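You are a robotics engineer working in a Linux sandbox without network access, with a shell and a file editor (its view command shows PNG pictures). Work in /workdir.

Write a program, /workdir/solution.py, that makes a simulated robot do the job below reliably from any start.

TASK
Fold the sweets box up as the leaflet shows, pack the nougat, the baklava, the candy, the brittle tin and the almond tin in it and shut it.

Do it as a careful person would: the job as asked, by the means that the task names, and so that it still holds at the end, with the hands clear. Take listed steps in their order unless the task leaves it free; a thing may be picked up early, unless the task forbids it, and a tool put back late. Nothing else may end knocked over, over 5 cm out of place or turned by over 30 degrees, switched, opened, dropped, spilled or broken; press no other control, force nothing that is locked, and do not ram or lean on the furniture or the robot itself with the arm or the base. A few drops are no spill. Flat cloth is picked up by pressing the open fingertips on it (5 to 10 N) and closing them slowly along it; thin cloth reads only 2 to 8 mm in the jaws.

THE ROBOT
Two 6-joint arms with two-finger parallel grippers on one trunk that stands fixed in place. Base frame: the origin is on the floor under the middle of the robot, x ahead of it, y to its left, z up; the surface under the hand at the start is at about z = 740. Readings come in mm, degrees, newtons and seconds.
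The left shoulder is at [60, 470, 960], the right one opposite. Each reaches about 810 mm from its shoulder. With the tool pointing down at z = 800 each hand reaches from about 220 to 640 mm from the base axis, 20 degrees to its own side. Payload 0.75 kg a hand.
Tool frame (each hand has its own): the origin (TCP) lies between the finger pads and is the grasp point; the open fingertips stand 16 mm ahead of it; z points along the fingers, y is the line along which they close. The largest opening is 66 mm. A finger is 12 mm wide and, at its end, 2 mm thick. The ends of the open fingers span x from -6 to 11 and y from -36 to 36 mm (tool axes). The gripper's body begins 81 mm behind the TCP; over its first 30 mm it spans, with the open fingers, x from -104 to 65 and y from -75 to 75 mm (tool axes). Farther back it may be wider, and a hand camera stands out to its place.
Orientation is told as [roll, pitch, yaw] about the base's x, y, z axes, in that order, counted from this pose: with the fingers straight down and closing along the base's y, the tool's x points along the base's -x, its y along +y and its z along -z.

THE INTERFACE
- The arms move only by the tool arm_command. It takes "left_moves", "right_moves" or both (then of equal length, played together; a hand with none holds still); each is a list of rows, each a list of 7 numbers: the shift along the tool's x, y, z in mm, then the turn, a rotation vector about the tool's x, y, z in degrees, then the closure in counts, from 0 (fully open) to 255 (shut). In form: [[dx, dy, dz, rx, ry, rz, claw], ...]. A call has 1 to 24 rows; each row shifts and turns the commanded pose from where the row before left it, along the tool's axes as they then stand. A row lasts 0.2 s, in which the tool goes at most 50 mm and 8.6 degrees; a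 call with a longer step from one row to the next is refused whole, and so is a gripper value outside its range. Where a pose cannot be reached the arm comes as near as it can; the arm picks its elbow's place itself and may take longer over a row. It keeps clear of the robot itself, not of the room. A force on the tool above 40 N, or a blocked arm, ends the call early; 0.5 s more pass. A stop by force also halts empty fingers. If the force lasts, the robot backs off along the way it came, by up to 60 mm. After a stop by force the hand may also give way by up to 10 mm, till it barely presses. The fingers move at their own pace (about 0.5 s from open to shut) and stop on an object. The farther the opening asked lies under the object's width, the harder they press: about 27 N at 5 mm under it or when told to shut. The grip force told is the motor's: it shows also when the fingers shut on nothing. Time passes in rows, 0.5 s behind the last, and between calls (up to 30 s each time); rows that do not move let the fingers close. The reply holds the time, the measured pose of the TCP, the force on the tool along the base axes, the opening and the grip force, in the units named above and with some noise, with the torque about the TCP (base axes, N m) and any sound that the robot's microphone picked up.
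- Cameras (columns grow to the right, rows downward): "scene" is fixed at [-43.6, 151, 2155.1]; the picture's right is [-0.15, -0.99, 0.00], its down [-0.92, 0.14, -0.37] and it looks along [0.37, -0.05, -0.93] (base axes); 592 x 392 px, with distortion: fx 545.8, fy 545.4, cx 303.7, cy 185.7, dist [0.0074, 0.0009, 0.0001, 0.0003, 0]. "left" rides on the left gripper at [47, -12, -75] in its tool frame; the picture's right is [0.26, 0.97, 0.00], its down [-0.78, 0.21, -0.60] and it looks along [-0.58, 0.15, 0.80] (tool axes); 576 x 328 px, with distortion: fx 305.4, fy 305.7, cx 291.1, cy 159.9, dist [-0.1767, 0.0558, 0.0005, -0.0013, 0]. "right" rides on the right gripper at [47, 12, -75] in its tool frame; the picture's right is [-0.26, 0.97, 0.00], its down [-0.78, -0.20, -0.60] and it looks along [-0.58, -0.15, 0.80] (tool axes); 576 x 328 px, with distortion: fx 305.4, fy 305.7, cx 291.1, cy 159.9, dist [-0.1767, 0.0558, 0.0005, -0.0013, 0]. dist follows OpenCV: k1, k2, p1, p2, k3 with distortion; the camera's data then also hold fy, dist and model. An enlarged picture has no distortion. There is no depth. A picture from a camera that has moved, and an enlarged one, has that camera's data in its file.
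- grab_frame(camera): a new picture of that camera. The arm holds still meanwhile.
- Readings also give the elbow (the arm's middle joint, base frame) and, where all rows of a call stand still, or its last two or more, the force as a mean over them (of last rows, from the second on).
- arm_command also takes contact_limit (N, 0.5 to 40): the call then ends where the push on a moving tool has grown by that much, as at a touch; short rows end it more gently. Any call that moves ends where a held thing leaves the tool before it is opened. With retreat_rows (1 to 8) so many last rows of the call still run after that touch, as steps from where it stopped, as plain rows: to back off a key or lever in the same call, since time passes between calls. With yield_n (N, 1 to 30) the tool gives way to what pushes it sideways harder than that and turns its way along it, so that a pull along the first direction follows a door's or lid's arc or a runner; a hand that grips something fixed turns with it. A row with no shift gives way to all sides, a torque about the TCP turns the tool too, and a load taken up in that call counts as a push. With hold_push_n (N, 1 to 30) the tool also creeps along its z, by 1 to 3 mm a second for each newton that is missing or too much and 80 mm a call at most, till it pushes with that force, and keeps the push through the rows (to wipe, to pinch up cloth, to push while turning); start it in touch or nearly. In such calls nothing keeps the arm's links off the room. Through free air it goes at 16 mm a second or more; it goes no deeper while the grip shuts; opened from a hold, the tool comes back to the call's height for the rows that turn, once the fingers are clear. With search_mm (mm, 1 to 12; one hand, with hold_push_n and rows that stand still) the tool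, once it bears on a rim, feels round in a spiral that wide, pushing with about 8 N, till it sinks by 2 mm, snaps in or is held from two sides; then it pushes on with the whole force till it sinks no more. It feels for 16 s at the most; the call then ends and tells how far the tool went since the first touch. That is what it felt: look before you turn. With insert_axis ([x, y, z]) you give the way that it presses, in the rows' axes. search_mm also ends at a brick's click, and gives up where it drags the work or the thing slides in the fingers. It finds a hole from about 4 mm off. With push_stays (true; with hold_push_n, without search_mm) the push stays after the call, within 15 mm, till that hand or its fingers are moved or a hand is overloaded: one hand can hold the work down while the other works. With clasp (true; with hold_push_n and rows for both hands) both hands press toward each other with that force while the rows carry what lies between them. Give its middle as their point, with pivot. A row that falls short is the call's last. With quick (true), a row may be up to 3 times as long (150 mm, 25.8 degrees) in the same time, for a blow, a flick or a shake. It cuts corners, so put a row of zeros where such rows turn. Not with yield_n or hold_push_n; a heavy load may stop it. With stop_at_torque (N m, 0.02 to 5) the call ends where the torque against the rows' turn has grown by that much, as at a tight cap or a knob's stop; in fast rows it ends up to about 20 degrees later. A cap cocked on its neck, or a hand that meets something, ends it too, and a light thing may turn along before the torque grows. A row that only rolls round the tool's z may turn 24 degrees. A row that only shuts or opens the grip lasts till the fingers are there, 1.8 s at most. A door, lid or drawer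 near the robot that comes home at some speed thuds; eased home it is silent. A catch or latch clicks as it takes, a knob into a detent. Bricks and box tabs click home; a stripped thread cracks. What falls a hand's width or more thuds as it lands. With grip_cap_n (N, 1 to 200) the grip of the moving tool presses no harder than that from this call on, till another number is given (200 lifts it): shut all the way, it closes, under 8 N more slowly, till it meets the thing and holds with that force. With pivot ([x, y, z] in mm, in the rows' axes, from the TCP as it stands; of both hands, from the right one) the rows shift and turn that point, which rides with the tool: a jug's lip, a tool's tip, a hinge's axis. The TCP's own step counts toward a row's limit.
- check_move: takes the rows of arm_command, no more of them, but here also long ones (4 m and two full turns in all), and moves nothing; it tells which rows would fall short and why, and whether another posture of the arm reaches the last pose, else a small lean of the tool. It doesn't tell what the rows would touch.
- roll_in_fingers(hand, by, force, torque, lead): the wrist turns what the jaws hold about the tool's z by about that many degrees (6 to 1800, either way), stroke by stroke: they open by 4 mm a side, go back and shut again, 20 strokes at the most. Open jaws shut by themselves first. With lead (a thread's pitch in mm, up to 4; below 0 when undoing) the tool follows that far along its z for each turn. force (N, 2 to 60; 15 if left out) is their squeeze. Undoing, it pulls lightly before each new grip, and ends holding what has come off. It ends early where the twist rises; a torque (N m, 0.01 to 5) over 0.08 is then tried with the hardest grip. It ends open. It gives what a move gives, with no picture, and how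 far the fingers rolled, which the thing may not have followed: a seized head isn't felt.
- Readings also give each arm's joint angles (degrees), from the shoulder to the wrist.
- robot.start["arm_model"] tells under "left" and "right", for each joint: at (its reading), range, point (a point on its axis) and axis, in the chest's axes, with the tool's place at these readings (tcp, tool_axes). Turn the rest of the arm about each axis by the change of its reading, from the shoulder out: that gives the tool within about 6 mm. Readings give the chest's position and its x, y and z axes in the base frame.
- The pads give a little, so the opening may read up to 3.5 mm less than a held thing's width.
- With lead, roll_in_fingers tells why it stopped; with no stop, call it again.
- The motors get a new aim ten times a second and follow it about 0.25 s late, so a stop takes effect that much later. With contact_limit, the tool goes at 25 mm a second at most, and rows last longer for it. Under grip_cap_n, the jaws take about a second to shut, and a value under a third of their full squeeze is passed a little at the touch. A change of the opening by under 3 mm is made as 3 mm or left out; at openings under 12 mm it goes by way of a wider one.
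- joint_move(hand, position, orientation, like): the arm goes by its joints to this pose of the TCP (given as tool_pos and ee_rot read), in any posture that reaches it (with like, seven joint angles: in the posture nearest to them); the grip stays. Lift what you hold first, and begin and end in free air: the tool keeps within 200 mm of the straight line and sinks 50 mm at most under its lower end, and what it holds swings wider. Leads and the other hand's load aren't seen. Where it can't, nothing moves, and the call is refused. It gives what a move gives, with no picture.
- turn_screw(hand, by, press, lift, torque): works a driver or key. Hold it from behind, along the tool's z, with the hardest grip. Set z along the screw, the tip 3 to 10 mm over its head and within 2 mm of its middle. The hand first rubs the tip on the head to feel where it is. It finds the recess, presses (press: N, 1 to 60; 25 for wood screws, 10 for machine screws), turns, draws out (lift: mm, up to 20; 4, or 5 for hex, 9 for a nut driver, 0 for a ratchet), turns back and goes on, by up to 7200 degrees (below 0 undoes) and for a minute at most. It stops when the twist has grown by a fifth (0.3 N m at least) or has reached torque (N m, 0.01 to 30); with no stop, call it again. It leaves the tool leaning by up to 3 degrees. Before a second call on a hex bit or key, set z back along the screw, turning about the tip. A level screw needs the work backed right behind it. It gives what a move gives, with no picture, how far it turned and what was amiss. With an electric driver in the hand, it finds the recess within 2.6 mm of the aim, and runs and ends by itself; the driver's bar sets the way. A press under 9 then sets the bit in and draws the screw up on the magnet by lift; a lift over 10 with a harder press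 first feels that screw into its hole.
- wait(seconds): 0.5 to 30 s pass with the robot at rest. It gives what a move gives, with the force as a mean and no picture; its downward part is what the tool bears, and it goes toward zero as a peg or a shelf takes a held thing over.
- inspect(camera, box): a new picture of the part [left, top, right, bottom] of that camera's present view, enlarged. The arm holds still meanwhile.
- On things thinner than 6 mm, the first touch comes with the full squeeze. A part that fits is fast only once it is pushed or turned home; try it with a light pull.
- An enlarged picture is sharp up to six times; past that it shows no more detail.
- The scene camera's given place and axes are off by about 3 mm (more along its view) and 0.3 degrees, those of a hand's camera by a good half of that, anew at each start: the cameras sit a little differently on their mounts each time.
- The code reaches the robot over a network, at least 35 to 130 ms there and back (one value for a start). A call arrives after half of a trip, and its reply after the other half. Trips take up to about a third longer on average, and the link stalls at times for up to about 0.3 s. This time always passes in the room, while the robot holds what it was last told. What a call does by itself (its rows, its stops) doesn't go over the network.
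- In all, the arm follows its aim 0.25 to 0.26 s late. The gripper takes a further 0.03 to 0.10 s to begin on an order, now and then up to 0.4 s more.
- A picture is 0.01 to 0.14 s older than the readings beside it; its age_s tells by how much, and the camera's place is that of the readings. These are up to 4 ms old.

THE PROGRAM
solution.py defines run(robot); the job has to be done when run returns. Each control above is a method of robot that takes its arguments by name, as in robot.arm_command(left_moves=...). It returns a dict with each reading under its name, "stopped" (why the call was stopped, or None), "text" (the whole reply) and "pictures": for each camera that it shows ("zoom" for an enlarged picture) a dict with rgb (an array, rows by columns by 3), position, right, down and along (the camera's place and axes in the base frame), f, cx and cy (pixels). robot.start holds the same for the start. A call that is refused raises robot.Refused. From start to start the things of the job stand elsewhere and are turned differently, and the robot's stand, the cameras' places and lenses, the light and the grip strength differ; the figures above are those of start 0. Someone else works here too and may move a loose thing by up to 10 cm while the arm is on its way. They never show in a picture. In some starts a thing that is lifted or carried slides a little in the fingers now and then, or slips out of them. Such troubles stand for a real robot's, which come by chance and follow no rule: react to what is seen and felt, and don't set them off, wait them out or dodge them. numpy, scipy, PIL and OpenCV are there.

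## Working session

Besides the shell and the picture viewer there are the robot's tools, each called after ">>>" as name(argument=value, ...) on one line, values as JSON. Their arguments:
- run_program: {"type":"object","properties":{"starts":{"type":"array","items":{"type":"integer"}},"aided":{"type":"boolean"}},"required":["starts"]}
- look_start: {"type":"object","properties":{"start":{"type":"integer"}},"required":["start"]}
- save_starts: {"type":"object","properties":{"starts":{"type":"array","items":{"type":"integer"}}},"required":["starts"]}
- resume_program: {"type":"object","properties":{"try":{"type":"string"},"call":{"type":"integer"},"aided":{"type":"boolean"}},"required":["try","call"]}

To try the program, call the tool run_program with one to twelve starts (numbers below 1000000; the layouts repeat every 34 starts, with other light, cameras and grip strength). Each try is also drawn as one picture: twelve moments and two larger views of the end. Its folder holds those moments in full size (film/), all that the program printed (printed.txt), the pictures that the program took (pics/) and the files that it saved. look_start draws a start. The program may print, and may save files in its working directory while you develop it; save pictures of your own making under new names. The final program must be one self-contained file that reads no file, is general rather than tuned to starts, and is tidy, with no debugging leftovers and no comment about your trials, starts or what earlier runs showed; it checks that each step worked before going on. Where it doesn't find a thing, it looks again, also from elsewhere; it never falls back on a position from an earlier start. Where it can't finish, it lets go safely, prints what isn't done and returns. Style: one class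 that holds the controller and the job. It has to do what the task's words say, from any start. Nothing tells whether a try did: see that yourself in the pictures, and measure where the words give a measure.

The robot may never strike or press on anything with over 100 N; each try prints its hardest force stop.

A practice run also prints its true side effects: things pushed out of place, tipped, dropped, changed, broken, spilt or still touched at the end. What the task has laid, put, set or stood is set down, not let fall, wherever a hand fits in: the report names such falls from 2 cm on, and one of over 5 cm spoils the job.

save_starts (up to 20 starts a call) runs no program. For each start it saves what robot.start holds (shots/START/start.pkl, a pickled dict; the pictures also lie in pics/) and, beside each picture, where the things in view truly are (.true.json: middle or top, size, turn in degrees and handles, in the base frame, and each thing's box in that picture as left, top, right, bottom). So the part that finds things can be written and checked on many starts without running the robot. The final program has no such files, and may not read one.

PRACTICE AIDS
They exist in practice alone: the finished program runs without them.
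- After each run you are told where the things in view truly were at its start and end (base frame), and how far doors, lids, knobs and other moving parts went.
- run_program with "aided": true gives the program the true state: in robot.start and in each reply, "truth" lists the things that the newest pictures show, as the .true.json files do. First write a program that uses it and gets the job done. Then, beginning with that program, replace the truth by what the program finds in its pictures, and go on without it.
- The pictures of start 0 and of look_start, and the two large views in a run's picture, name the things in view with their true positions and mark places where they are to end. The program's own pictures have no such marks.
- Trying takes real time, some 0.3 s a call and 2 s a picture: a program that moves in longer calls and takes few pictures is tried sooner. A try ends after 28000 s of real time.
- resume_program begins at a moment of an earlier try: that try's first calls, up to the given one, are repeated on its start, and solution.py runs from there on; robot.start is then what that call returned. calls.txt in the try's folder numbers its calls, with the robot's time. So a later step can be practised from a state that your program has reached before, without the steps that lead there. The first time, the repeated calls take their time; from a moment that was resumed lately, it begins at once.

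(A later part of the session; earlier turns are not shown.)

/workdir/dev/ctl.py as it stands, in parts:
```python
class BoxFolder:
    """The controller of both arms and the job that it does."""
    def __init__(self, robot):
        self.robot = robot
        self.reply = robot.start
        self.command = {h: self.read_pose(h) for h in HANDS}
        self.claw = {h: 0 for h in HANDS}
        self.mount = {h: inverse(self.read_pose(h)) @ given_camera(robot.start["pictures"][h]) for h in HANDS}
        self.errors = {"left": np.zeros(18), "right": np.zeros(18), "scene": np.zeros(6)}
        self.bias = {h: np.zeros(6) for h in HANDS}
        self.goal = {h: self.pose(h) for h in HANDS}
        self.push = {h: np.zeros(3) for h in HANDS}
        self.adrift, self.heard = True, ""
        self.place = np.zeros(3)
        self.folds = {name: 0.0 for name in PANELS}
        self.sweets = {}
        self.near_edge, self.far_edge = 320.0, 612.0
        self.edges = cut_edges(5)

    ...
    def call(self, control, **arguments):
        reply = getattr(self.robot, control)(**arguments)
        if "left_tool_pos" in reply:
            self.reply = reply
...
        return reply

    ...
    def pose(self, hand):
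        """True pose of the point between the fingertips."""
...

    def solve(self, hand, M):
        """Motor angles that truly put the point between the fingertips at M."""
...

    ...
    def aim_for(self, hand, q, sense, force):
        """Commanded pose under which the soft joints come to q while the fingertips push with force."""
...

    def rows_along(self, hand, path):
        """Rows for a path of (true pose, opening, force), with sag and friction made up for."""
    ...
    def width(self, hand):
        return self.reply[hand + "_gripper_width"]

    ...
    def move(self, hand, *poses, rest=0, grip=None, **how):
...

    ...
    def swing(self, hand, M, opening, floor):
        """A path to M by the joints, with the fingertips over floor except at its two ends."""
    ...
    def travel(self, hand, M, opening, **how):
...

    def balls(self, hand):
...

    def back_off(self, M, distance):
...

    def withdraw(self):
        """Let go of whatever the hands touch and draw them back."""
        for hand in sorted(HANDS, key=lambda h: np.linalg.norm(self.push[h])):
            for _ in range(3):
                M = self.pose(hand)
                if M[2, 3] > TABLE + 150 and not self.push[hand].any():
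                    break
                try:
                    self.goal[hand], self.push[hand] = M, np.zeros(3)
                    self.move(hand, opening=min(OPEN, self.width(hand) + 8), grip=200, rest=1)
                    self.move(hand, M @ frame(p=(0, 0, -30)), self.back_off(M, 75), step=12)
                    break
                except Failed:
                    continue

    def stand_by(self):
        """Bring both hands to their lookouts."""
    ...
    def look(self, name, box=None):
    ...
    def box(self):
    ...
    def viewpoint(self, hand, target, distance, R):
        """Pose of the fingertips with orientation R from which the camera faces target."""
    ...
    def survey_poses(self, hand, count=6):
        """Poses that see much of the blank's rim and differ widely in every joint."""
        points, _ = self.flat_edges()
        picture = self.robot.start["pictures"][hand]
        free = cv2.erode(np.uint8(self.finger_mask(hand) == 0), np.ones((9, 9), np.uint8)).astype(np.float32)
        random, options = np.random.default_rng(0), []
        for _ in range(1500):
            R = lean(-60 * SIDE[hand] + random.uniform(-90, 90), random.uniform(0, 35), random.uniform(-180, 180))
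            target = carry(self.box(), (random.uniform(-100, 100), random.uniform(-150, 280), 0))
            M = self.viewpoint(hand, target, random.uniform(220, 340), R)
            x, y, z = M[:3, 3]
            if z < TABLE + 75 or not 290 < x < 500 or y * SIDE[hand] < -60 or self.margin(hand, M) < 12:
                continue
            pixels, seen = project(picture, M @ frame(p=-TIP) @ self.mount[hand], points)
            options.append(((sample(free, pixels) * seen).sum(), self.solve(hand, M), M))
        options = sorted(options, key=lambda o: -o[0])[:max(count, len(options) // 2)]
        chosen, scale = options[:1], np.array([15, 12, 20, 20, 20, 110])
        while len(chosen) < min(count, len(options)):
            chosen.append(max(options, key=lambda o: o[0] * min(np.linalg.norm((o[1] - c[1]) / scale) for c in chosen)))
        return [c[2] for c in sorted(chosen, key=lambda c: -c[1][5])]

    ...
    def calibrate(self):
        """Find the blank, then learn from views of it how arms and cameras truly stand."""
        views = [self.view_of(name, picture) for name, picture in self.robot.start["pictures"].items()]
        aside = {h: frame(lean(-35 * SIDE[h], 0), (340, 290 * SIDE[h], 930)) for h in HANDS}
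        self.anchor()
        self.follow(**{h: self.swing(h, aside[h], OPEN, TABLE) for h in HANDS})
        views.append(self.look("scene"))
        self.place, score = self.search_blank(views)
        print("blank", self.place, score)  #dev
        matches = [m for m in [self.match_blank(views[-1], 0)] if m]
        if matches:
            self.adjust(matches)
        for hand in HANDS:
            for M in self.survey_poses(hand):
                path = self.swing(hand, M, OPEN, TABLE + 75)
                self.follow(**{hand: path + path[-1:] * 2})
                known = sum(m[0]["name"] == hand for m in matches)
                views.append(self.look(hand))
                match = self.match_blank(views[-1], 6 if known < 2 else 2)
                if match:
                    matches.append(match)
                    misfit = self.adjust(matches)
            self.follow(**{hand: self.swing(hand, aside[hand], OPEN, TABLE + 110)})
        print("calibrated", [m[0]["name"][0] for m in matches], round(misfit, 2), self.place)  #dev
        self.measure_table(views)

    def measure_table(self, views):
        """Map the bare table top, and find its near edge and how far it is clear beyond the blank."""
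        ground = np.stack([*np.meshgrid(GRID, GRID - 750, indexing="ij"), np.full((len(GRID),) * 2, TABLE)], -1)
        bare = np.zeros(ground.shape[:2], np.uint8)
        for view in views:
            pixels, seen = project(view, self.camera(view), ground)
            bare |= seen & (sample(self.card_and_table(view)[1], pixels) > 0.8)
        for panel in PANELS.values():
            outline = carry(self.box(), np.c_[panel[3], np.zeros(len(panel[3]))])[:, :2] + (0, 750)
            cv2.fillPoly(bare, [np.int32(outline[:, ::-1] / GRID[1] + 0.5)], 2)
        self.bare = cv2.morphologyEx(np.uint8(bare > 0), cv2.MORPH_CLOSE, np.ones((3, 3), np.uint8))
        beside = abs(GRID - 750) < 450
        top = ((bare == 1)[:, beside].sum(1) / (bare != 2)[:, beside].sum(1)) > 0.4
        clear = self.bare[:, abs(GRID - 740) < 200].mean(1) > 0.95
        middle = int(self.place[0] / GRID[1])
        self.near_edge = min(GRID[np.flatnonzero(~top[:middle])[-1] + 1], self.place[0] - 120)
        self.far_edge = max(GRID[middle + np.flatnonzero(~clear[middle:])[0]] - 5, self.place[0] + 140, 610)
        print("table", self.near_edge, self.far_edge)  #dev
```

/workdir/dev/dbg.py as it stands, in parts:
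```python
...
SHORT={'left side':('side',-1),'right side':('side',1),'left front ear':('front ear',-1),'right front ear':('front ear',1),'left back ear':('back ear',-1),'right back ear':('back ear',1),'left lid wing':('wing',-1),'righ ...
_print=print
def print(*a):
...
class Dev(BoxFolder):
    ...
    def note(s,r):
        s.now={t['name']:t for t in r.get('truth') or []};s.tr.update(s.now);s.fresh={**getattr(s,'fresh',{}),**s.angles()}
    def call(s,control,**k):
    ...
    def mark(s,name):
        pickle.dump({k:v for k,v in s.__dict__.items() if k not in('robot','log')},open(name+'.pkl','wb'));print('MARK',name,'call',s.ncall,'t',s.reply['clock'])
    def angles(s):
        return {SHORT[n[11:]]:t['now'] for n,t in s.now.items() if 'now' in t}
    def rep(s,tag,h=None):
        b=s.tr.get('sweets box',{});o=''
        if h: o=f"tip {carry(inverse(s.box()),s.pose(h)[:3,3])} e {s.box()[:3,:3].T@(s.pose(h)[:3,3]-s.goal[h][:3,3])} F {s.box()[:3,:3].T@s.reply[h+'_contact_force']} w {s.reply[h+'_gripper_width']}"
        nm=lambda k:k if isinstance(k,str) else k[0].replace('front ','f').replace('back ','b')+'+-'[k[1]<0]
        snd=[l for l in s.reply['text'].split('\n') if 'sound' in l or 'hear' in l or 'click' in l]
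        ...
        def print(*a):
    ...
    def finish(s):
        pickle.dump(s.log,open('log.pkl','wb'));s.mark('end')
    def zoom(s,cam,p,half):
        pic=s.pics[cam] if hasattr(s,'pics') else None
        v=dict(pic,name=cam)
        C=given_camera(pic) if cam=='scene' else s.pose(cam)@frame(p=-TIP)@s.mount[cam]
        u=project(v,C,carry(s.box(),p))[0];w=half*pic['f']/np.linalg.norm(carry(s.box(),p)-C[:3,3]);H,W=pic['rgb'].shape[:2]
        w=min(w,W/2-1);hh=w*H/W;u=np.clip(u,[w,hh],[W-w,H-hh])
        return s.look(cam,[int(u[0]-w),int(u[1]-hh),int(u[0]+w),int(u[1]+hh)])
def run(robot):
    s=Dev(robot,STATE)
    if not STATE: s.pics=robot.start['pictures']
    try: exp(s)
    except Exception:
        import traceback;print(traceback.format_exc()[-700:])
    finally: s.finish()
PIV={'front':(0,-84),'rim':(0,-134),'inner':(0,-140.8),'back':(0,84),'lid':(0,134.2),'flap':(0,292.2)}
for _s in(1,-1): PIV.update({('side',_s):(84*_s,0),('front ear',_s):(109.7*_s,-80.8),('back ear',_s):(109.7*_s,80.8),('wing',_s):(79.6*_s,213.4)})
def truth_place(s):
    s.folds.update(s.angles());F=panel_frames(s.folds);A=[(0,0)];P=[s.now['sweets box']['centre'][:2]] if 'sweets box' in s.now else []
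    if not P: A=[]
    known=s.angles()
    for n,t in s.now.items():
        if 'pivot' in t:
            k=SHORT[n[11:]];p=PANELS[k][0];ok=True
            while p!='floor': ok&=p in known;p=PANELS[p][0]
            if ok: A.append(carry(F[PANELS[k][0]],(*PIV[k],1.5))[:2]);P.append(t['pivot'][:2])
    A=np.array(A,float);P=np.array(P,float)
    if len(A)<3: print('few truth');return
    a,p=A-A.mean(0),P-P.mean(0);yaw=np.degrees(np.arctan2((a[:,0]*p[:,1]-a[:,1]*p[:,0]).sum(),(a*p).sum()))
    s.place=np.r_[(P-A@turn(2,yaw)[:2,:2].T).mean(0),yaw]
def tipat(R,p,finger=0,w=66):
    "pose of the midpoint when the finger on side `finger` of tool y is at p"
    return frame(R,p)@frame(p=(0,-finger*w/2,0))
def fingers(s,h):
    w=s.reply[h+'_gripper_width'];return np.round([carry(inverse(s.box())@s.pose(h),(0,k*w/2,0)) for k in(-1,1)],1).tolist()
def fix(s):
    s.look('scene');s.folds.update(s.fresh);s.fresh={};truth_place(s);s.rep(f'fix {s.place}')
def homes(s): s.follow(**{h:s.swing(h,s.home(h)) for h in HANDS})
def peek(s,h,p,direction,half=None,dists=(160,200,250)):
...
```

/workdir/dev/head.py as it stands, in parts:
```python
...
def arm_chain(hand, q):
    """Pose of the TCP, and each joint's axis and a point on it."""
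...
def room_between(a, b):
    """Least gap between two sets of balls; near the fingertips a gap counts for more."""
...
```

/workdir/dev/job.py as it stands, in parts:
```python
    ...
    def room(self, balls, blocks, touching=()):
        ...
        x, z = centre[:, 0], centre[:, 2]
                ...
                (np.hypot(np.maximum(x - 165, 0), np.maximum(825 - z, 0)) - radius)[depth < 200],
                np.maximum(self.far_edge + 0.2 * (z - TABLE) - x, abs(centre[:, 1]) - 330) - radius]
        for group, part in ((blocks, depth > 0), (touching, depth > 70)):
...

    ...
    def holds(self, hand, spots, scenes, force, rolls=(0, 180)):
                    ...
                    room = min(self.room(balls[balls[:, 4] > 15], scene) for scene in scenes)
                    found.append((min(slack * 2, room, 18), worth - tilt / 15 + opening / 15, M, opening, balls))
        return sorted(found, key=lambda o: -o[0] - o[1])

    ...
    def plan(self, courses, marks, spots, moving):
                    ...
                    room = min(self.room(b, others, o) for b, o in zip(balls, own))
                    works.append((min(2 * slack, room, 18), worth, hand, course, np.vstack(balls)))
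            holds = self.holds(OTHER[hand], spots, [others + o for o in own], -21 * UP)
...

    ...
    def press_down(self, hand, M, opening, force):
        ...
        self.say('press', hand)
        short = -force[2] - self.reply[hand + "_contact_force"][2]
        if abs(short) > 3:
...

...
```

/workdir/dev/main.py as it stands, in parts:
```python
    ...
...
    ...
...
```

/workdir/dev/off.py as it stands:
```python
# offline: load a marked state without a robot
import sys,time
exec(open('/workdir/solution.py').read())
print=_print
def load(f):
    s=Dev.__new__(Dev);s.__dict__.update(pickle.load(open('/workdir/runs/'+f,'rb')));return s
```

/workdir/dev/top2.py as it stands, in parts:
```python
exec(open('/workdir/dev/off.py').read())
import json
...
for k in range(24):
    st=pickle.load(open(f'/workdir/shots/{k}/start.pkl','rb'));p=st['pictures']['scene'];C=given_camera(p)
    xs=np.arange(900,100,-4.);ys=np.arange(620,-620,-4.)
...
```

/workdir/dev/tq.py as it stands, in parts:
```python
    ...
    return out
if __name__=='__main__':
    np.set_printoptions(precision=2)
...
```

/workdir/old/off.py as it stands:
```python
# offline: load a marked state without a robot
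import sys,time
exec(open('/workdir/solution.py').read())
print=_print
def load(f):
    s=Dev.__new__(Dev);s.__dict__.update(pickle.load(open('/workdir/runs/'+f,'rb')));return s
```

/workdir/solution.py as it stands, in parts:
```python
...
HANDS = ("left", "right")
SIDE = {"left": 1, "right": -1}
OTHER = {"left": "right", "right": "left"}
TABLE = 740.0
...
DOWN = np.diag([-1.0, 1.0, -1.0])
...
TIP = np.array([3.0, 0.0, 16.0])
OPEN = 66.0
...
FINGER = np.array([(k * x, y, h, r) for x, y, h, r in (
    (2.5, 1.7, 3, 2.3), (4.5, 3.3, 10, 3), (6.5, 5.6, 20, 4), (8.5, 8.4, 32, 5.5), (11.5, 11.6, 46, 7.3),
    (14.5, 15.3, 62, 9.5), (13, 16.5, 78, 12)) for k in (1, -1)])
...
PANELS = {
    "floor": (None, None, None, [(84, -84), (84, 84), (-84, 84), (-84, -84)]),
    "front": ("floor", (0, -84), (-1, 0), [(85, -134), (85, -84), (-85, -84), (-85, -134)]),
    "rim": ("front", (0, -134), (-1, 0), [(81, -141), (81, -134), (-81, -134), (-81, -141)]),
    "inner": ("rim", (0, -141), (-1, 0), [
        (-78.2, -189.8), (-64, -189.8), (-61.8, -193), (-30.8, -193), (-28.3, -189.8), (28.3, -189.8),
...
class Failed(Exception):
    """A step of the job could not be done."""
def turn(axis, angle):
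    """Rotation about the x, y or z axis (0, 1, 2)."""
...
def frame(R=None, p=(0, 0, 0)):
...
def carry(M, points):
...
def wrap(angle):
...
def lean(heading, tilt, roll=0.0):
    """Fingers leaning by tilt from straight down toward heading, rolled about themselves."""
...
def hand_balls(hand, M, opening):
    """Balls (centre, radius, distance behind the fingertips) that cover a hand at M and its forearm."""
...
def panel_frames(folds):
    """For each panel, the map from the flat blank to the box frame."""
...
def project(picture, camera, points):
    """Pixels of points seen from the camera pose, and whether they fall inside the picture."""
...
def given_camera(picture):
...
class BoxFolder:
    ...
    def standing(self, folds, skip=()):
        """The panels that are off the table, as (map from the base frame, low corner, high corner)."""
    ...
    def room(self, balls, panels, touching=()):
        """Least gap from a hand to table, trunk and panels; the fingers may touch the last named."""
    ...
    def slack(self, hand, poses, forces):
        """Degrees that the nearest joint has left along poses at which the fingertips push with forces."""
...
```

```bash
        """The shut fingertips on the outside of the lid, which points angle from flat."""
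        back = np.interp(angle, (sum(rest), max(112, sum(rest) + 35)), (rest[0], 90))
        folds = {"back": back, "lid": angle - back}
        F = self.box() @ panel_frames(folds)["lid"]
        along, inward = F[:3, 1], F[:3, 2]
        clear = np.degrees(np.arctan2(R[:, 2] @ inward, -R[:, 2] @ along))
        short, depth = max(0, 12 - clear), np.interp(clear, (15, 50), (BITE + 5, 158 - reach))
        tip = carry(F, (0, 292.5 - depth * cos(short), -depth * sin(short))) - inward * 4 * abs(R[:, 0] @ inward)
        return Step(frame(R, tip), 0, inward * 170 / (175 - depth), 0, folds)

    def behind_lid(self, goal, reach, hold=None):
        """Hold the box by its rim and bring the other hand behind the lid; tells that hand and its course."""
        rest, hand = (self.folds["back"], self.folds["lid"]), OTHER[self.front_hand()]
        courses = [(hand, -abs(tilt - 45) / 5 - aside / 10,
                    partial(self.lid_step, lean(self.place[2] - 90 + aside * SIDE[hand], tilt, roll), rest, reach))
                   for tilt, aside, roll in product((30, 38, 45, 52), (0, 15, 30), (0, 90, 180, 270))]
        _, course, pose, _ = self.plan(courses, np.linspace(sum(rest), goal, 5), [(RIM, 0)], ["back", "lid"])
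        first = course(sum(rest))
        wide = frame(p=-12 * unit(first.force)) @ first.pose
        self.travel(hand, wide @ frame(p=(0, 0, -45)), 0)
        self.press_down(OTHER[hand], pose if hold is None else hold, 0, -18 * UP)
        self.move(hand, wide, step=10)
        return hand, course

    def raise_back(self):
        """Stand the back wall up and let its crease set."""
        start = self.folds["back"] + self.folds["lid"]
        hand, course = self.behind_lid(118, 70)
        self.play(hand, [course(u) for u in np.linspace(start, 118, 24)])
        self.rep('up', hand)
        self.call("wait", seconds=10)
        self.play(hand, [course(u) for u in np.linspace(118, 52, 14)], 0)
        self.folds.update(back=44.0, lid=12.0)
        self.move(hand, self.goal[hand] @ frame(p=(0, 0, -50)), step=15)
        self.let_up(OTHER[hand])

    def horn_pose(self, tilt, depth):
        """The shut fingers leaning out over the rim by tilt, with their tips depth past its inner corner."""
        R = lean(self.place[2] + 90, tilt, 180)
        return frame(R, carry(self.box(), (0, -75.5, 54))) @ frame(p=(4.5 + 0.3 * max(depth, 0), 0, depth))

    def shut(self):
        """Push the lid down, with the other hand's fingers as a shoehorn for the flap."""
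        start, front = self.folds["back"] + self.folds["lid"], self.front_hand()
        hand, course = self.behind_lid(150, 95, self.tips_on(RIM, lean(self.place[2] + 90, 45, 180)))
        self.play(hand, [course(u) for u in np.linspace(start, 144, 23)])
        self.rep('ajar', hand)
        M = self.goal[front]
        self.follow(**{front: [(M, 0, self.push[front] * k) for k in (0.6, 0.3, 0)]
                       + self.line(front, [self.horn_pose(44, 0) @ frame(p=(3, 0, 0)), self.horn_pose(42, 6)], step=4)})
        self.rep('horn', front)
        stages = np.array([(144, 42, 6, 1, 0), (148, 38, 7, 1, 1), (152, 27, 7, 2, 3), (158, 24, 7, 3, 4),
                           (163, 28, 7, 3.5, 4), (167, 35, 6, 3.5, 4), (171, 42, 5, 3.5, 4)])
        for a, b in zip(stages, stages[1:]):
            marks = np.linspace(a, b, 5)[1:]
            self.follow(**{front: [(self.horn_pose(*m[1:3]), 0, m[4] * self.box()[:3, 1] - 2 * UP) for m in marks],
                           hand: [(course(m[0]).pose, 0, m[3] * course(m[0]).force) for m in marks]})
            self.say(f'horn {b}', front)
            self.rep(f'horn {b[0]}', hand)
        self.move(front, self.goal[front] @ frame(p=(0, 0, -12)), self.back_off(self.goal[front], 70), step=6)
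        self.rep('off', hand)
        self.play(hand, [course(u) for u in np.linspace(172, 180, 6)], 3)
        self.play(hand, [course(180)] * 3, 5)
        self.rep('down', hand)
        if self.pose(hand)[2, 3] > course(177).pose[2, 3]:
            self.play(hand, [course(u) for u in np.linspace(168, 80, 22)], 0)
            self.folds.update(back=55.0, lid=45.0)
            self.move(hand, self.goal[hand] @ frame(p=(0, 0, -50)), step=15)
        else:
            self.call("wait", seconds=10)
            self.folds.update(back=89.0, lid=93.0, flap=87.0)
            self.let_up(hand)
E
cat > dev/sweets.py <<'E'

    # ------------------------------------------------------------------ the sweets

    def grips(self, name, place, tilt, turns, things):
        """Ways to have the fingers on a sweet at a place, as (merit, pose), best first."""
        sweet, found = SWEETS[name], []
        height = (CARD if self.in_box(place) else 0) + 7 + 4.5 * abs(sin(tilt))
        for yaw in range(0, 360, 15) if sweet.round else turns:
            R = turn(2, yaw) @ turn(0, tilt) @ axes(-UP, (1, 0, 0))
            M = on_table(place) @ frame(R, R[:, 2] * (6, 6, 0) + height * UP)
            poses = [M, M @ frame(p=(0, 0, -40))]
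            slack = self.slack(sweet.hand, poses + [frame(p=70 * UP) @ M])
            if slack > 1.5:
                opening = sweet.size[yaw // 90 % 2] + (5 if self.in_box(place) else 10)
                room = min(self.room(hand_balls(sweet.hand, X, opening), things) for X in poses)
                roll = abs(self.solve(sweet.hand, M)[5])
                found.append((min(2 * slack, 2 * room, 16) + min(room, 30) / 10 - roll / 100, M, opening))
        return sorted(found, key=lambda o: -o[0])

    def in_box(self, place):
        return abs(carry(inverse(self.box()), (*place[:2], TABLE))).max() < 84

    def transfer_plan(self, name, goal, turns):
        """The best way to take a sweet to a goal, as (merit, pose at the pick, pose at the goal, opening)."""
        things, best = self.standing(self.folds) + self.lying(name), (-np.inf, None, None, None)
        for tilt, across in product((0, 10, -10, 18, -18, 26, -26, 34, -34), turns):
            picks, drops = (self.grips(name, p, tilt, (across, across + 180), things) for p in (self.sweets[name], goal))
            if picks and drops:
                merit = min(picks[0][0], drops[0][0]) - abs(tilt) / 8 + across / 45
                best = max(best, (merit, picks[0][1], drops[0][1], drops[0][2]), key=lambda b: b[0])
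        return best

    def free_spots(self, name, zone):
        """Places on the bare table, clear of the zone and the other sweets, nearest first."""
        hand = SWEETS[name].hand
        bare = cv2.distanceTransform(self.bare, cv2.DIST_L2, 5) * GRID[1]
        spots = [np.array([x, y * SIDE[hand]], float) for x in range(300, 600, 25) for y in range(250, 560, 25)]
        spots = [p for p in spots if bare[int(p[0] / GRID[1]), int((p[1] + 750) / GRID[1])] > 55
                 and cv2.pointPolygonTest(zone, tuple(p), True) < -85
                 and all(np.linalg.norm(p - q[:2]) > 95 for n, q in self.sweets.items() if n != name)]
        return sorted(spots, key=lambda p: np.linalg.norm(p - self.sweets[name][:2]) + abs(p[0] - 440))

    def zone(self, places):
        """The ground that the flat blank covers at the places."""
        rim = np.array([e[1] for e in self.edges])
        return cv2.convexHull(np.float32(np.vstack([carry(on_table(p), rim)[:, :2] for p in places])))

    def set_aside(self, name, zone):
        """Move a sweet to a free spot, turned so that it is easy to pack."""
        for spot in self.free_spots(name, zone)[:6]:
            if self.transfer_plan(name, (*spot, 0), (0, 90))[0] > 4:
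                return self.transfer(name, np.r_[spot, 0], (0, 90))
        raise Failed(f"there is no place to put the {name} aside")

    def transfer(self, name, goal, turns):
        """Pick a sweet up and set it down at a goal."""
        hand = SWEETS[name].hand
        self.examine(name)
        merit, pick, drop, opening = self.transfer_plan(name, goal, turns)
        print('transfer', name, round(merit, 1), pick is not None and pick[:3, 2], drop is not None and drop[:3, 2])  #dev
        if merit < -2:
            raise Failed(f"the {name} cannot be reached")
        wide = opening if self.in_box(self.sweets[name]) else OPEN
        self.travel(hand, pick @ frame(p=(0, 0, -45)), wide, lowest=60)
        self.move(hand, pick @ frame(p=(0, 0, -20)), step=12)
        self.settle(hand)
        self.move(hand, pick, step=6)
        self.move(hand, opening=0, grip=6, rest=6)
        self.rep(f'grip {self.reply[hand + "_finger_force"]}', hand)
        if self.width(hand) < 25:
            raise Failed(f"the fingers missed the {name}")
        self.move(hand, frame(p=12 * UP) @ pick, pick @ frame(p=(0, 0, -40)), step=10)
        above = frame(p=8 * UP) @ drop @ frame(p=(0, 0, -60 if self.in_box(goal) else -25))
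        self.travel(hand, above, 0, lowest=45, load=name)
        if self.width(hand) < 25:
            raise Failed(f"the {name} slipped out")
        self.move(hand, frame(p=22 * UP) @ drop, step=10)
        self.settle(hand)
        self.move(hand, drop, step=5)
        self.move(hand, drop, force=-2 * UP)
        self.rep('set', hand)
        self.move(hand, opening=opening, force=-1 * UP, grip=200, rest=1)
        self.sweets[name] = np.array(goal, float)
        self.move(hand, frame(p=15 * UP) @ drop, above, step=10)
E
cat > dev/main.py <<'E'

    # ------------------------------------------------------------------ the job

    def attempt(self, action, *arguments, moved=()):
        """Try an action, come clear whatever happens, and look at what has become of the box."""
        try:
            action(*arguments)
        except (Failed, self.robot.Refused) as trouble:
            print("Trouble:", trouble)
            self.withdraw()
        self.stand_by()
        self.observe(moved)

    def station(self):
        """The place where the arms can best work on the blank."""
        lid = np.sign(cos(self.place[2]))
        return np.array([max(385, self.near_edge + 95), -75 * lid, self.place[2] - wrap(self.place[2] - 90 + 90 * lid)])

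    def make_room(self):
        """Move the sweets out of the way and slide the blank square between the arms."""
        self.stand_by()
        self.find_sweets()
        for _ in range(12):
            station = self.station()
            zone = self.zone(np.linspace(self.place, station, 5))
            near = [n for n, p in self.sweets.items() if cv2.pointPolygonTest(zone, tuple(p[:2]), True) > -68]
            if near:
                self.attempt(self.set_aside, near[0], zone)
                self.find_sweets()
            elif (abs(self.place - station) > (8, 12, 4)).any():
                self.attempt(self.drag, station, moved=["floor"])
            else:
                return
        raise Failed("the blank could not be slid into place")

    def start_fold(self, name, height, middle, enough):
        for _ in range(5):
            if self.folds[name] >= enough:
                return
            self.attempt(self.pinch, name, height, middle, moved=[name])
        raise Failed(f"the {title(name)} did not come off the table")

    def fold(self, name, goal, enough, action):
        """Bend a panel to goal, and farther each time, till it stays at enough."""
        for _ in range(4):
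            before = self.folds[name]
            if before >= enough:
                return
            self.attempt(action, goal, moved=[name])
            if self.folds[name] > enough - 20:
                goal = min(152, goal + (enough + 4 - self.folds[name]) / 0.62)
        if self.folds[name] < enough - 6:
            raise Failed(f"the {title(name)} does not stay up")

    def fold_up(self, name, height, middle, goal, enough):
        self.start_fold(name, height, middle, 16)
        self.fold(name, goal, enough, partial(self.bend, name, height, middle))
        self.mark(title(name).replace(' ', '_'))

    def fold_sides(self):
        for side in (1, -1):
            self.fold_up(("side", side), 50, 0, 140, 83)

    def fold_front(self):
        self.start_fold("inner", 49, 0, 12)
        for side in (1, -1):
            self.fold(("front ear", side), 146, 78, partial(self.tuck, ("front ear", side)))
        self.mark('ears')
        for _ in range(3):
            self.attempt(self.roll_over, moved=["front", "rim", "inner"])
            if self.folds["front"] > 84 and self.folds["rim"] + self.folds["inner"] > 165:
                self.mark('latched')
                return
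        raise Failed("the front wall did not lock")

    def fold_back(self):
        for side in (1, -1):
            self.fold(("back ear", side), 146, 78, partial(self.tuck, ("back ear", side)))
        self.mark('bears')
        for side in (1, -1):
            self.fold_up(("wing", side), 42, 228, 141, 86)
        self.fold_up("flap", 42, 0, 128, 70)
        for _ in range(5):
            if self.folds["back"] > 36:
                self.mark('back')
                return
            self.attempt(self.raise_back if self.folds["back"] > 18 else self.lift_lid, moved=["back", "lid"])
        if self.folds["back"] < 18:
            raise Failed("the back wall did not come up")

    def slot(self, name):
        return np.r_[carry(self.box(), (*SWEETS[name].slot, 0))[:2], self.place[2]]

    def stow(self, name):
        if self.transfer_plan(name, self.slot(name), (0,))[0] > 2 or self.in_box(self.sweets[name]):
            self.transfer(name, self.slot(name), (0,))
        else:
            self.set_aside(name, self.zone([self.place]))

    def pack(self):
        for name in SWEETS:
            for _ in range(5):
                self.find_sweets()
                if np.linalg.norm((self.sweets[name] - self.slot(name))[:2]) < 7:
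                    break
                self.attempt(self.stow, name)
            else:
                raise Failed(f"the {name} is not in its place")
        self.mark('packed')

    def close(self):
        for _ in range(4):
            self.attempt(self.shut, moved=["back", "lid", "flap"])
            if self.folds["back"] + self.folds["lid"] > 176:
                return
        raise Failed("the lid does not stay shut")

    def work(self, first=0):
        steps = [("finding the blank", self.calibrate), ("laying it square", self.make_room),
                 ("the side walls", self.fold_sides), ("the front wall", self.fold_front),
                 ("the back wall and the lid", self.fold_back), ("packing", self.pack), ("shutting", self.close)]
        for i, (_, step) in enumerate(steps):
            if i < first: continue  #dev
            try:
                step()
                self.mark(f'step{i + 1}')
            except (Failed, self.robot.Refused) as trouble:
                print(f"Stopped, because {trouble}. Not done: {', '.join(what for what, _ in steps[i:])}.")
                with suppress(Failed, self.robot.Refused):
                    self.withdraw()
                    self.stand_by()
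                return
        print("The box is folded, packed and shut.")
E
python3 - <<'E'
t=open('/workdir/dev/head.py').read()
t=t.replace("from functools import partial","from contextlib import suppress\nfrom functools import partial")
t=t.replace('''def on_table(''','''def title(panel):
    return panel if isinstance(panel, str) else f"{'right' if panel[1] > 0 else 'left'} {panel[0]}"


def on_table(''')
open('/workdir/dev/head.py','w').write(t)
t=open('/workdir/dev/ctl.py').read()
t=t.replace('''            self.reply = reply
        return reply''','''            self.reply = reply
        self.heard += str(reply.get("heard") or "")
        return reply''').replace("        self.adrift = True\n        self.place","        self.adrift, self.heard = True, \"\"\n        self.place")
t=t.replace("lean(-55 * SIDE[hand] - 15 * SIDE[hand], 6)","lean(-70 * SIDE[hand], 6)")
open('/workdir/dev/ctl.py','w').write(t)
E
rm dev/job2.py dev/job3.py; grep -n "XX" dev/ctl.py
```

```text
(no output)
```

```bash
cd /workdir && cat > dev/see.py <<'E'

    # ------------------------------------------------------------------ watching the box

    def close_up(self, name, points):
        """An enlarged picture of the part of a camera's view that holds the points."""
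        picture = self.lenses[name]
        if name == "scene":
            camera = given_camera(picture)
        else:
            camera = self.pose(name) @ frame(p=-TIP) @ self.mount[name]
        size = np.array(picture["rgb"].shape[1::-1], float)
        pixels = np.clip(project(picture, camera, points)[0], 0, size)
        half = size / 2 * np.clip(((np.ptp(pixels, axis=0) + 24) / size).max(), 1 / 5, 0.98)
        middle = np.clip((pixels.min(0) + pixels.max(0)) / 2, half, size - half)
        view = self.look(name, np.r_[middle - half, middle + half].astype(int).tolist())
        view["hands"] = {h: self.balls(h) for h in HANDS}
        return view

    def corners(self, folds):
        return np.vstack([carry(self.box() @ F, np.c_[PANELS[name][3], np.zeros(len(PANELS[name][3]))])
                          for name, F in panel_frames(folds).items()])
E
python3 - <<'E'
t=open('/workdir/dev/ctl.py').read()
t=t.replace('''        self.errors = {"left"''','''        self.lenses = robot.start["pictures"]
        self.errors = {"left"''')
t=t.replace('self.robot.start["pictures"][hand]','self.lenses[hand]').replace('self.robot.start["pictures"].items()','self.lenses.items()')
open('/workdir/dev/ctl.py','w').write(t)
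t=open('/workdir/dev/main.py').read()
t=t.replace('''        for _ in range(3):
            self.attempt(self.roll_over, moved=["front", "rim", "inner"])
            if self.folds["front"] > 84 and self.folds["rim"] + self.folds["inner"] > 165:
                self.mark('latched')
                return
        raise Failed("the front wall did not lock")
''','''        for _ in range(3):
            if not self.locked():
                self.attempt(self.roll_over, moved=["front", "rim", "inner"])
        if not self.locked():
            raise Failed("the front wall did not lock")

    def locked(self):
        return self.folds["front"] > 84 and self.folds["rim"] + self.folds["inner"] > 165
''')
open('/workdir/dev/main.py','w').write(t)
t=open('/workdir/dev/dbg.py').read()
a=t.index('    def zoom(');b=t.index('PIV=')
t=t[:a]+'''    def zoom(s,cam,p,half):
        return s.close_up(cam,carry(s.box(),p)+half*np.r_[np.eye(3),-np.eye(3)])
    def keep(s,kind,**k):
        k['views']=[{a:b for a,b in v.items() if a not in('red','blue')} for v in k['views']]
        for v in k['views']: v['rgb']=cv2.imencode('.png',v['rgb'])[1]
        with open('seen.pkl','ab') as f: pickle.dump(dict(k,kind=kind,call=s.ncall,errors=s.errors,mount=s.mount,near=s.near_edge,far=s.far_edge),f)
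    def observe(s,moved):
        if not TRUTH: 
            s.fresh={};BoxFolder.observe(s,moved);return
        before=s.place.copy(),dict(s.folds);s.fresh={};s.piv={}
        pts=np.r_[s.corners(s.folds),s.corners({})]
        views=[s.close_up(h,pts) for h in (*HANDS,'scene')]
        s.folds.update(s.fresh);truth_place(s);s.now=s.piv;s.rep(f'fix {s.place}')
        s.keep('box',views=views,before=before,moved=moved,place=s.place.copy(),folds=dict(s.folds),known=list(s.fresh),sweets=dict(s.sweets))
    def truths(s):
        for n in SWEETS:
            if n in s.tr: s.sweets[n]=np.r_[s.tr[n]['centre'][:2],s.tr[n]['yaw']]
    def find_sweets(s):
        if not TRUTH: return BoxFolder.find_sweets(s)
        views=[s.look('scene')];views[0]['hands']={h:s.balls(h) for h in HANDS};s.truths()
        s.keep('sweets',views=views,sweets=dict(s.sweets),place=s.place.copy(),folds=dict(s.folds))
        print('sweets',{n[:3]:s.tr[n]['centre']+[s.tr[n]['yaw'],s.tr[n]['tilt']] for n in s.sweets})
    def examine(s,name):
        if not TRUTH: return BoxFolder.examine(s,name)
        h=SWEETS[name].hand
        M=max((s.viewpoint(h,np.r_[s.sweets[name][:2],TABLE+15],190,lean(a,t)) for a in range(0,360,20) for t in(0,15)),
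              key=lambda M:min(s.slack(h,[M]),10,s.room(hand_balls(h,M,66),s.standing(s.folds))/2)-abs(s.solve(h,M)[5])/30)
        s.travel(h,M,OPEN);s.move(h,rest=1)
        views=[s.look(h)];views[0]['hands']={h:s.balls(h) for h in HANDS};s.truths()
        s.keep('sweet',views=views,name=name,sweets=dict(s.sweets),place=s.place.copy(),folds=dict(s.folds))
def run(robot):
    s=Dev(robot,STATE)
    try: exp(s)
    except Exception:
        import traceback;print(traceback.format_exc()[-900:])
    finally: s.finish()
'''+t[b:]
t=t.replace("s.tr.update(s.now);","s.tr.update(s.now);s.piv={**getattr(s,'piv',{}),**s.now};")
t=t.replace('''    s.folds.update(s.angles());F=panel_frames(s.folds);A=[(0,0)];''','''    s.now=s.piv;F=panel_frames(s.folds);A=[(0,0)];''')
t=t.replace("s.place=np.r_[(P-A@turn(2,yaw)[:2,:2].T).mean(0),yaw]","s.place=np.r_[(P-A@turn(2,yaw)[:2,:2].T).mean(0),s.place[2]+wrap(yaw-s.place[2])]")
t=t[:t.index('def tipat(')]
t=t.replace("if k not in('robot','log')}","if k not in('robot','log','reply')}|{'reply':{a:b for a,b in s.reply.items() if a!='pictures'}}")
t=t.replace("print('MARK',name,'call',s.ncall,'t',s.reply['clock'])","print('MARK',name,'call',s.ncall,'t',s.reply['clock'],'real',int(time.time()-T0))")
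t=t.replace("_print=print","_print=print;T0=time.time()")
t=t.replace("    def rep(s,tag,h=None):\n        b=","    def rep(s,tag,h=None):\n        b=")
open('/workdir/dev/dbg.py','w').write(t)
E
cat > dev/e1.py <<'E'
STATE=None;TRUTH=True
def exp(s):
    s.work()
E
cat > mk.sh <<'E'
#!/bin/bash
cd /workdir; (for f in head ctl see job sweets main dbg e1; do cat dev/$f.py; done) > solution.py; python3 -c "import ast;ast.parse(open('solution.py').read())"; python3 -m pyflakes solution.py 2>/dev/null | grep -v redefin
E
./mk.sh; cat dev/dbg.py | tail -22
```

```text
        s.keep('sweet',views=views,name=name,sweets=dict(s.sweets),place=s.place.copy(),folds=dict(s.folds))
def run(robot):
    s=Dev(robot,STATE)
    try: exp(s)
    except Exception:
        import traceback;print(traceback.format_exc()[-900:])
    finally: s.finish()
PIV={'front':(0,-84),'rim':(0,-134),'inner':(0,-140.8),'back':(0,84),'lid':(0,134.2),'flap':(0,292.2)}
for _s in(1,-1): PIV.update({('side',_s):(84*_s,0),('front ear',_s):(109.7*_s,-80.8),('back ear',_s):(109.7*_s,80.8),('wing',_s):(79.6*_s,213.4)})
def truth_place(s):
    s.now=s.piv;F=panel_frames(s.folds);A=[(0,0)];P=[s.now['sweets box']['centre'][:2]] if 'sweets box' in s.now else []
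    if not P: A=[]
    known=s.angles()
    for n,t in s.now.items():
        if 'pivot' in t:
            k=SHORT[n[11:]];p=PANELS[k][0];ok=True
            while p!='floor': ok&=p in known;p=PANELS[p][0]
            if ok: A.append(carry(F[PANELS[k][0]],(*PIV[k],1.5))[:2]);P.append(t['pivot'][:2])
    A=np.array(A,float);P=np.array(P,float)
    if len(A)<3: print('few truth');return
    a,p=A-A.mean(0),P-P.mean(0);yaw=np.degrees(np.arctan2((a[:,0]*p[:,1]-a[:,1]*p[:,0]).sum(),(a*p).sum()))
    s.place=np.r_[(P-A@turn(2,yaw)[:2,:2].T).mean(0),s.place[2]+wrap(yaw-s.place[2])]
```

```bash
cd /workdir && cat > dev/mock.py <<'E'
exec(open('/workdir/dev/off.py').read())
import json
class R:
    class Refused(Exception): pass
class Mock(Dev):
    def call(s,control,**k): s.ncall+=1;s.heard='click, click';return s.reply
    def rep(s,*a): pass
    say=rep
    def mark(s,n): pass
    def put(s,h,M,w):
        X=arm_chain(h,s.solve(h,M))[0];s.reply[h+'_tool_pos']=X[:3,3];s.reply[h+'_ee_rot']=Rotation.from_matrix(X[:3,:3]@DOWN).as_euler('xyz',degrees=True)
        s.reply[h+'_gripper_width']=w;s.reply[h+'_contact_force']=[0,0,21]
    def follow(s,grip=None,**paths):
        for h,p in paths.items():
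            rows=s.rows_along(h,p);s.claw[h]=rows[-1][6];s.rows+=len(rows)
            for M,o,f in p:
                r=room_between(hand_balls(h,M,o),s.balls(OTHER[h]))
                if r<6 and len(paths)==1: print('  hands close',round(r,1),sys._getframe(1).f_code.co_name,sys._getframe(2).f_code.co_name);break
            s.goal[h],s.push[h]=p[-1][0],np.array(p[-1][2],float);s.command[h]=s.aim_for(h,s.solve(h,s.goal[h]),0,(0,0,0))
            if grip: s.cap=grip
            s.put(h,s.goal[h],p[-1][1] or {16:50,6:50,5:9,12:9,3:9}.get(s.cap,0))
    def observe(s,moved): pass
    def find_sweets(s): pass
    def examine(s,n): pass
    def anchor(s): s.adrift=False
    def calibrate(s): pass
def make(k,near=None):
    r=R();r.start=pickle.load(open(f'/workdir/shots/{k}/start.pkl','rb'));s=Mock(r);s.reply=dict(s.reply);s.rows=0;s.cap=200
    T={}
    for c in ('scene','left','right'):
        T.update({t['name']:t for t in json.load(open(f'/workdir/shots/{k}/pics/000_{c}.true.json'))})
    b=T['sweets box'];s.place=np.r_[b['centre'][:2],b['yaw']]
    s.sweets={n:np.r_[T[n]['centre'][:2],T[n]['yaw']] if n in T else np.array([450,SIDE[SWEETS[n].hand]*(560-20*i),0.]) for i,n in enumerate(SWEETS)}
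    s.near_edge=near or min(300,s.place[0]-135);s.far_edge=max(615,s.near_edge+340);s.bare=np.zeros((300,300),np.uint8);s.bare[int(s.near_edge/5):170,25:275]=1
    return s
if __name__=='__main__':
  for a in sys.argv[1:]:
    k,*n=map(int,a.split(','));s=make(k,*n);t=time.time();print('==',k,s.place,s.near_edge);s.work();print('rows',s.rows,'cpu',round(time.time()-t))
E
python3 dev/mock.py 11 2>&1 | cut -c1-200
```

```text
Traceback (most recent call last):
  File "/workdir/dev/mock.py", line 38, in <module>
    k,*n=map(int,a.split(','));s=make(k,*n);t=time.time();print('==',k,s.place,s.near_edge);s.work();print('rows',s.rows,'cpu',round(time.time()-t))
                                 ~~~~^^^^^^
  File "/workdir/dev/mock.py", line 31, in make
    T.update({t['name']:t for t in json.load(open(f'/workdir/shots/{k}/pics/000_{c}.true.json'))})
              ~^^^^^^^^
TypeError: string indices must be integers, not 'str'
```

```bash
cd /workdir && head -c 200 shots/11/pics/000_scene.true.json; sed -i "s/for t in json.load(open(f'\/workdir\/shots\/{k}\/pics\/000_{c}.true.json'))}/for t in json.load(open(f'\/workdir\/shots\/{k}\/pics\/000_{c}.true.json'))['things']}/" dev/mock.py; echo; python3 dev/mock.py 11 2>&1 | cut -c1-200
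```

```text
{"time_s": 0.0, "things": [{"name": "sweets box", "centre": [406.0, 5.0, 741.0], "size": [168.0, 168.0, 3.0], "yaw": 2.0, "tilt": 0, "foot_top_z": [740.0, 743.0], "box": [287, 203, 378, 235]}, {"name"
== 11 [406.   5.   2.] 271.0
transfer almond tin 21.0 [ 0.  0. -1.] [ 0.  0. -1.]
pinch right side ('right', -25, 0, -1) 10.4
plan right side 18 [18.  1.] right [-0.3  0.6 -0.7] [18. -5.] [ 2.2 -1.8  5.6] [ 0.5 -0.3 -0.8] 66.0
pinch left side ('right', 0, 0, -1) 16.5
plan left side 14.3 [14.3  1.5] left [ 0.2 -0.3 -0.9] [18.  -7.9] [ -0.4 -41.2   4.9] [-0.1  0.4 -0.9] 40
pinch inner ('right', 0, 0, -1) 16.6
plan right front ear 6.2 [6.2 0. ] right [ 0.  0. -1.] [ 6.2 -0.4] [ 3.6 29.4  5.6] [ 0.6 -0.1 -0.8] 66.0
plan left front ear 2.6 [ 2.6 -4. ] right [ 0.   0.3 -1. ] [17.6 -0.4] [ 0.  26.3  5.6] [ 0.  -0.6 -0.8] 66.0
plan front 5.8 [ 5.8 11.6] right [ 0.   0.5 -0.8] [18.   0.4] [ 0.  16.3  5.6] [ 0.  -0.6 -0.8] 66.0
presser 11.6 [ 0.4 -0.4 -0.8]
plan right back ear 8.9 [ 8.9 -9.5] left [ 0.1 -0.2 -1. ] [18.  0.] [  0.  -80.   53.5] [ 0.  0. -1.] 0
plan left back ear 6.2 [6.2 0. ] left [ 0.  0. -1.] [18.  0.] [  0.  -80.   53.5] [ 0.  0. -1.] 0
pinch right wing ('left', 0, 0, 1) 16.4
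plan right wing 13.8 [18.  4.] left [-0.4 -0.5 -0.8] [13.8 -6.8] [ -3.1 185.8   5.6] [ 0.4  0.4 -0.8] 66.0
pinch left wing ('left', 0, 0, -1) 16.6
plan left wing 9.8 [9.8 4. ] right [ 0.4  0.5 -0.8] [13.3 -5.5] [  4.  268.9   4.2] [-0.1 -0.2 -1. ] 66.0
tight route right -15.2
  hands close -5.2 travel engage
pinch flap ('left', 0, 0, 1) 16.6
plan flap 7.3 [18.  7.] left [ 0.  -0.5 -0.9] [ 7.4 -7.1] [  3.2 184.3   5.6] [ 0.5  0.3 -0.8] 66.0
plan back 10.9 [10.9  0. ] left [ 0.  -0.5 -0.9] [18.   4.4] [-1.5 14.1  4.2] [-0.1  0.2 -1. ] 66.0
plan back 17.8 [18.  0.] left [ 0.  -0.7 -0.7] [17.8 -1. ] [  1.5 -75.9  54.7] [ 0.1  0.2 -1. ] 0
transfer baklava 7.5 [ 0.3  0.3 -0.9] [ 0.  -0.4 -0.9]
transfer nougat 11.7 [-0.2 -0.2 -1. ] [ 0.  -0.3 -1. ]
tight route left -9.0
  hands close 1.0 travel transfer
Trouble: there is no place to put the candy aside
Trouble: there is no place to put the candy aside
Trouble: there is no place to put the candy aside
Trouble: there is no place to put the candy aside
Trouble: there is no place to put the candy aside
Stopped, because the candy is not in its place. Not done: packing, shutting.
rows 2413 cpu 24
```

```bash
cd /workdir && python3 - <<'E'
t=open('dev/job.py').read()
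t=t.replace('''np.maximum(self.far_edge + 0.2 * (z - TABLE) - x, abs(centre[:, 1]) - 330) - radius]''','''(np.maximum(self.far_edge + 0.2 * (z - TABLE) - x, abs(centre[:, 1]) - 300) - radius)[depth > 70]]''')
t=t.replace('''                    found.append((min(slack * 2, room, 18), worth - tilt / 15 + opening / 15, M, opening, balls))''','''                    balls = np.r_[balls, hand_balls(hand, self.back_off(M, 65), opening)[-28:]]
                    found.append((min(slack * 2, room, 18), worth - tilt / 15 + opening / 15, M, opening, balls))''')
t=t.replace('''                    works.append((min(2 * slack, room, 18), worth, hand, course, np.vstack(balls)))''','''                    balls.append(hand_balls(hand, self.back_off(steps[0].pose, 120), steps[0].opening)[-28:])
                    works.append((min(2 * slack, room, 18), worth, hand, course, np.vstack(balls)))''')
t=t.replace("[-28:]","[2 * len(FINGER):]")
open('dev/job.py','w').write(t)
t=open('dev/ctl.py').read()
t=t.replace('''    def withdraw(self):''','''    def step_aside(self):
        """Take both hands out to their sides."""
        self.follow(**{h: self.swing(h, frame(lean(-45 * SIDE[h], 0), (320, 370 * SIDE[h], 960)), OPEN, TABLE)
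                       for h in HANDS})

    def withdraw(self):''')
t=t.replace('''        aside = {h: frame(lean(-35 * SIDE[h], 0), (340, 290 * SIDE[h], 930)) for h in HANDS}
''','').replace("        self.follow(**{h: self.swing(h, aside[h], OPEN, TABLE) for h in HANDS})\n","        self.step_aside()\n").replace("            self.follow(**{hand: self.swing(hand, aside[hand], OPEN, TABLE + 110)})\n","            self.step_aside()\n")
t=t.replace('''        print("table", self.near_edge, self.far_edge)  #dev''','''        print("table", self.near_edge, self.far_edge); cv2.imwrite('bare.png', bare[::-1, ::-1] * 120)  #dev''')
open('dev/ctl.py','w').write(t)
t=open('dev/main.py').read()
t=t.replace('''        self.observe(moved)
''','''        self.observe(moved)
        self.step_aside()
''').replace('''        self.stand_by()
        self.find_sweets()
        for _ in range(12):''','''        self.find_sweets()
        for _ in range(12):''')
open('dev/main.py','w').write(t)
E
sed -i 's/s.far_edge=max(615,s.near_edge+340)/s.far_edge=max(625,s.near_edge+365)/' dev/mock.py; ./mk.sh; (python3 dev/mock.py 11 > /tmp/a.txt 2>&1 & python3 dev/mock.py 14,317 > /tmp/b.txt 2>&1; wait); cut -c1-150 /tmp/a.txt | grep -v '^pinch' | tail -22; cut -c1-150 /tmp/b.txt
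```

```text
plan right front ear 6.2 [6.2 0. ] right [ 0.  0. -1.] [ 6.2 -0.4] [ 3.6 29.4  5.6] [ 0.6 -0.1 -0.8] 66.0
plan left front ear 2.6 [ 2.6 -4. ] right [ 0.   0.3 -1. ] [17.6 -0.4] [ 0.  26.3  5.6] [ 0.  -0.6 -0.8] 66.0
plan front 5.8 [ 5.8 11.6] right [ 0.   0.5 -0.8] [18.   0.4] [ 0.  16.3  5.6] [ 0.  -0.6 -0.8] 66.0
presser 11.6 [ 0.4 -0.4 -0.8]
plan right back ear 8.9 [ 8.9 -9.5] left [ 0.1 -0.2 -1. ] [18.  0.] [  0.  -80.   53.5] [ 0.  0. -1.] 0
plan left back ear 6.2 [6.2 0. ] left [ 0.  0. -1.] [18.  0.] [  0.  -80.   53.5] [ 0.  0. -1.] 0
plan right wing 13.8 [18.  4.] left [-0.4 -0.5 -0.8] [13.8 -6.8] [ -3.1 185.8   5.6] [ 0.4  0.4 -0.8] 66.0
plan left wing 9.8 [9.8 4. ] right [ 0.4  0.5 -0.8] [13.3 -5.5] [  4.  268.9   4.2] [-0.1 -0.2 -1. ] 66.0
tight route right -2.4
plan flap 7.3 [18.  7.] left [ 0.  -0.5 -0.9] [ 7.4 -7.1] [  3.2 184.3   5.6] [ 0.5  0.3 -0.8] 66.0
plan back 10.9 [10.9  0. ] left [ 0.  -0.5 -0.9] [18.   4.4] [-1.5 14.1  4.2] [-0.1  0.2 -1. ] 66.0
plan back 17.8 [18.  0.] left [ 0.  -0.7 -0.7] [17.8 -1. ] [  1.5 -75.9  54.7] [ 0.1  0.2 -1. ] 0
transfer baklava 7.5 [ 0.3  0.3 -0.9] [ 0.  -0.4 -0.9]
transfer nougat 11.7 [-0.2 -0.2 -1. ] [ 0.  -0.3 -1. ]
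transfer candy 13.5 [ 0.4  0.  -0.9] [ 0.  -0.4 -0.9]
transfer candy 12.6 [ 0.  0. -1.] [ 0.  0. -1.]
tight route left -41.2
transfer brittle tin 6.8 [ 0.3  0.3 -0.9] [ 0.4 -0.1 -0.9]
transfer almond tin 14.5 [ 0.1 -0.1 -1. ] [ 0.1  0.1 -1. ]
plan back 12.9 [18.  0.] left [ 0.  -0.7 -0.7] [12.9 -3. ] [  0.  -76.8  56.7] [ 0.   0.7 -0.7] 0
The box is folded, packed and shut.
rows 3397 cpu 30
== 14 [405.  50. 173.] 317
transfer brittle tin 21.0 [ 0.  0. -1.] [ 0.  0. -1.]
pinch right side ('left', -25, 0, 1) 14.8
plan right side 16.9 [16.9  5.5] right [ 0.5  0.3 -0.9] [18.  -8.6] [  0.3 -41.5   5.6] [-0.2 -0.5 -0.8] 40
pinch left side ('left', -25, -10, 1) 5.5
plan left side 15.6 [16.9 -1. ] left [-0.2 -0.6 -0.7] [15.6 -6.1] [-3.  44.3  4.9] [ 0.4  0.1 -0.9] 66.0
pinch inner ('left', 0, 0, 1) 16.7
plan right front ear 2.6 [ 2.6 -4. ] left [ 0.  -0.3 -1. ] [18.  -0.4] [ 0.  26.3  5.6] [ 0.   0.6 -0.8] 66.0
plan left front ear 6.2 [6.2 0. ] left [ 0.  0. -1.] [ 6.2 -0.4] [-3.6 29.4  5.6] [ 0.6  0.1 -0.8] 66.0
plan front 5.8 [ 5.8 11.6] left [-0.  -0.5 -0.8] [18.   0.4] [ 0.  16.3  5.6] [ 0.   0.6 -0.8] 66.0
presser 11.6 [ 0.4  0.4 -0.8]
plan right back ear 5.4 [5.4 0. ] right [ 0.  0. -1.] [18.  0.] [  0.  -80.   53.5] [ 0.  0. -1.] 0
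plan left back ear 10.9 [ 10.9 -14.1] right [ 0.2  0.4 -0.9] [18.  0.] [  0.  -80.   53.5] [ 0.  0. -1.] 0
pinch right wing ('right', 0, 0, 1) 16.6
plan right wing 7.7 [7.7 4. ] left [ 0.4 -0.5 -0.8] [16.6 -5. ] [ -4.2 224.5   5.6] [-0.2  0.5 -0.8] 66.0
pinch left wing ('right', 0, 0, -1) 16.4
plan left wing 8.6 [10.1  4. ] right [-0.4  0.5 -0.8] [ 8.6 -8.6] [  3.1 185.8   5.6] [ 0.4 -0.4 -0.8] 40
pinch flap ('right', 0, 0, -1) 16.6
plan flap 6.8 [18.  4.] right [-0.5  0.4 -0.8] [ 6.8 -7.1] [ -2.4 185.3   5.6] [ 0.4 -0.4 -0.8] 66.0
plan back 12.8 [12.8  0. ] right [ 0.   0.5 -0.9] [18.   4.4] [ 1.5 14.1  4.2] [-0.1 -0.2 -1. ] 66.0
plan back 17.8 [18.  0.] right [ 0.   0.7 -0.7] [17.8 -1. ] [ -1.5 -75.9  54.7] [ 0.1 -0.2 -1. ] 0
transfer baklava 13.2 [ 0.3 -0.1 -1. ] [ 0.   0.3 -1. ]
tight route left 2.4
transfer nougat 15.5 [ 0.  0. -1.] [ 0.  0. -1.]
transfer candy 12.1 [-0.1  0.2 -1. ] [-0.  -0.2 -1. ]
transfer brittle tin 3.8 [ 0.3 -0.3 -0.9] [ 0.   0.4 -0.9]
transfer almond tin 10.6 [ 0.2  0.  -1. ] [-0.   0.2 -1. ]
plan back 12.9 [18.  0.] right [ 0.   0.7 -0.7] [12.9 -3. ] [  0.  -76.8  56.7] [ 0.  -0.7 -0.7] 0
The box is folded, packed and shut.
rows 3206 cpu 29
```

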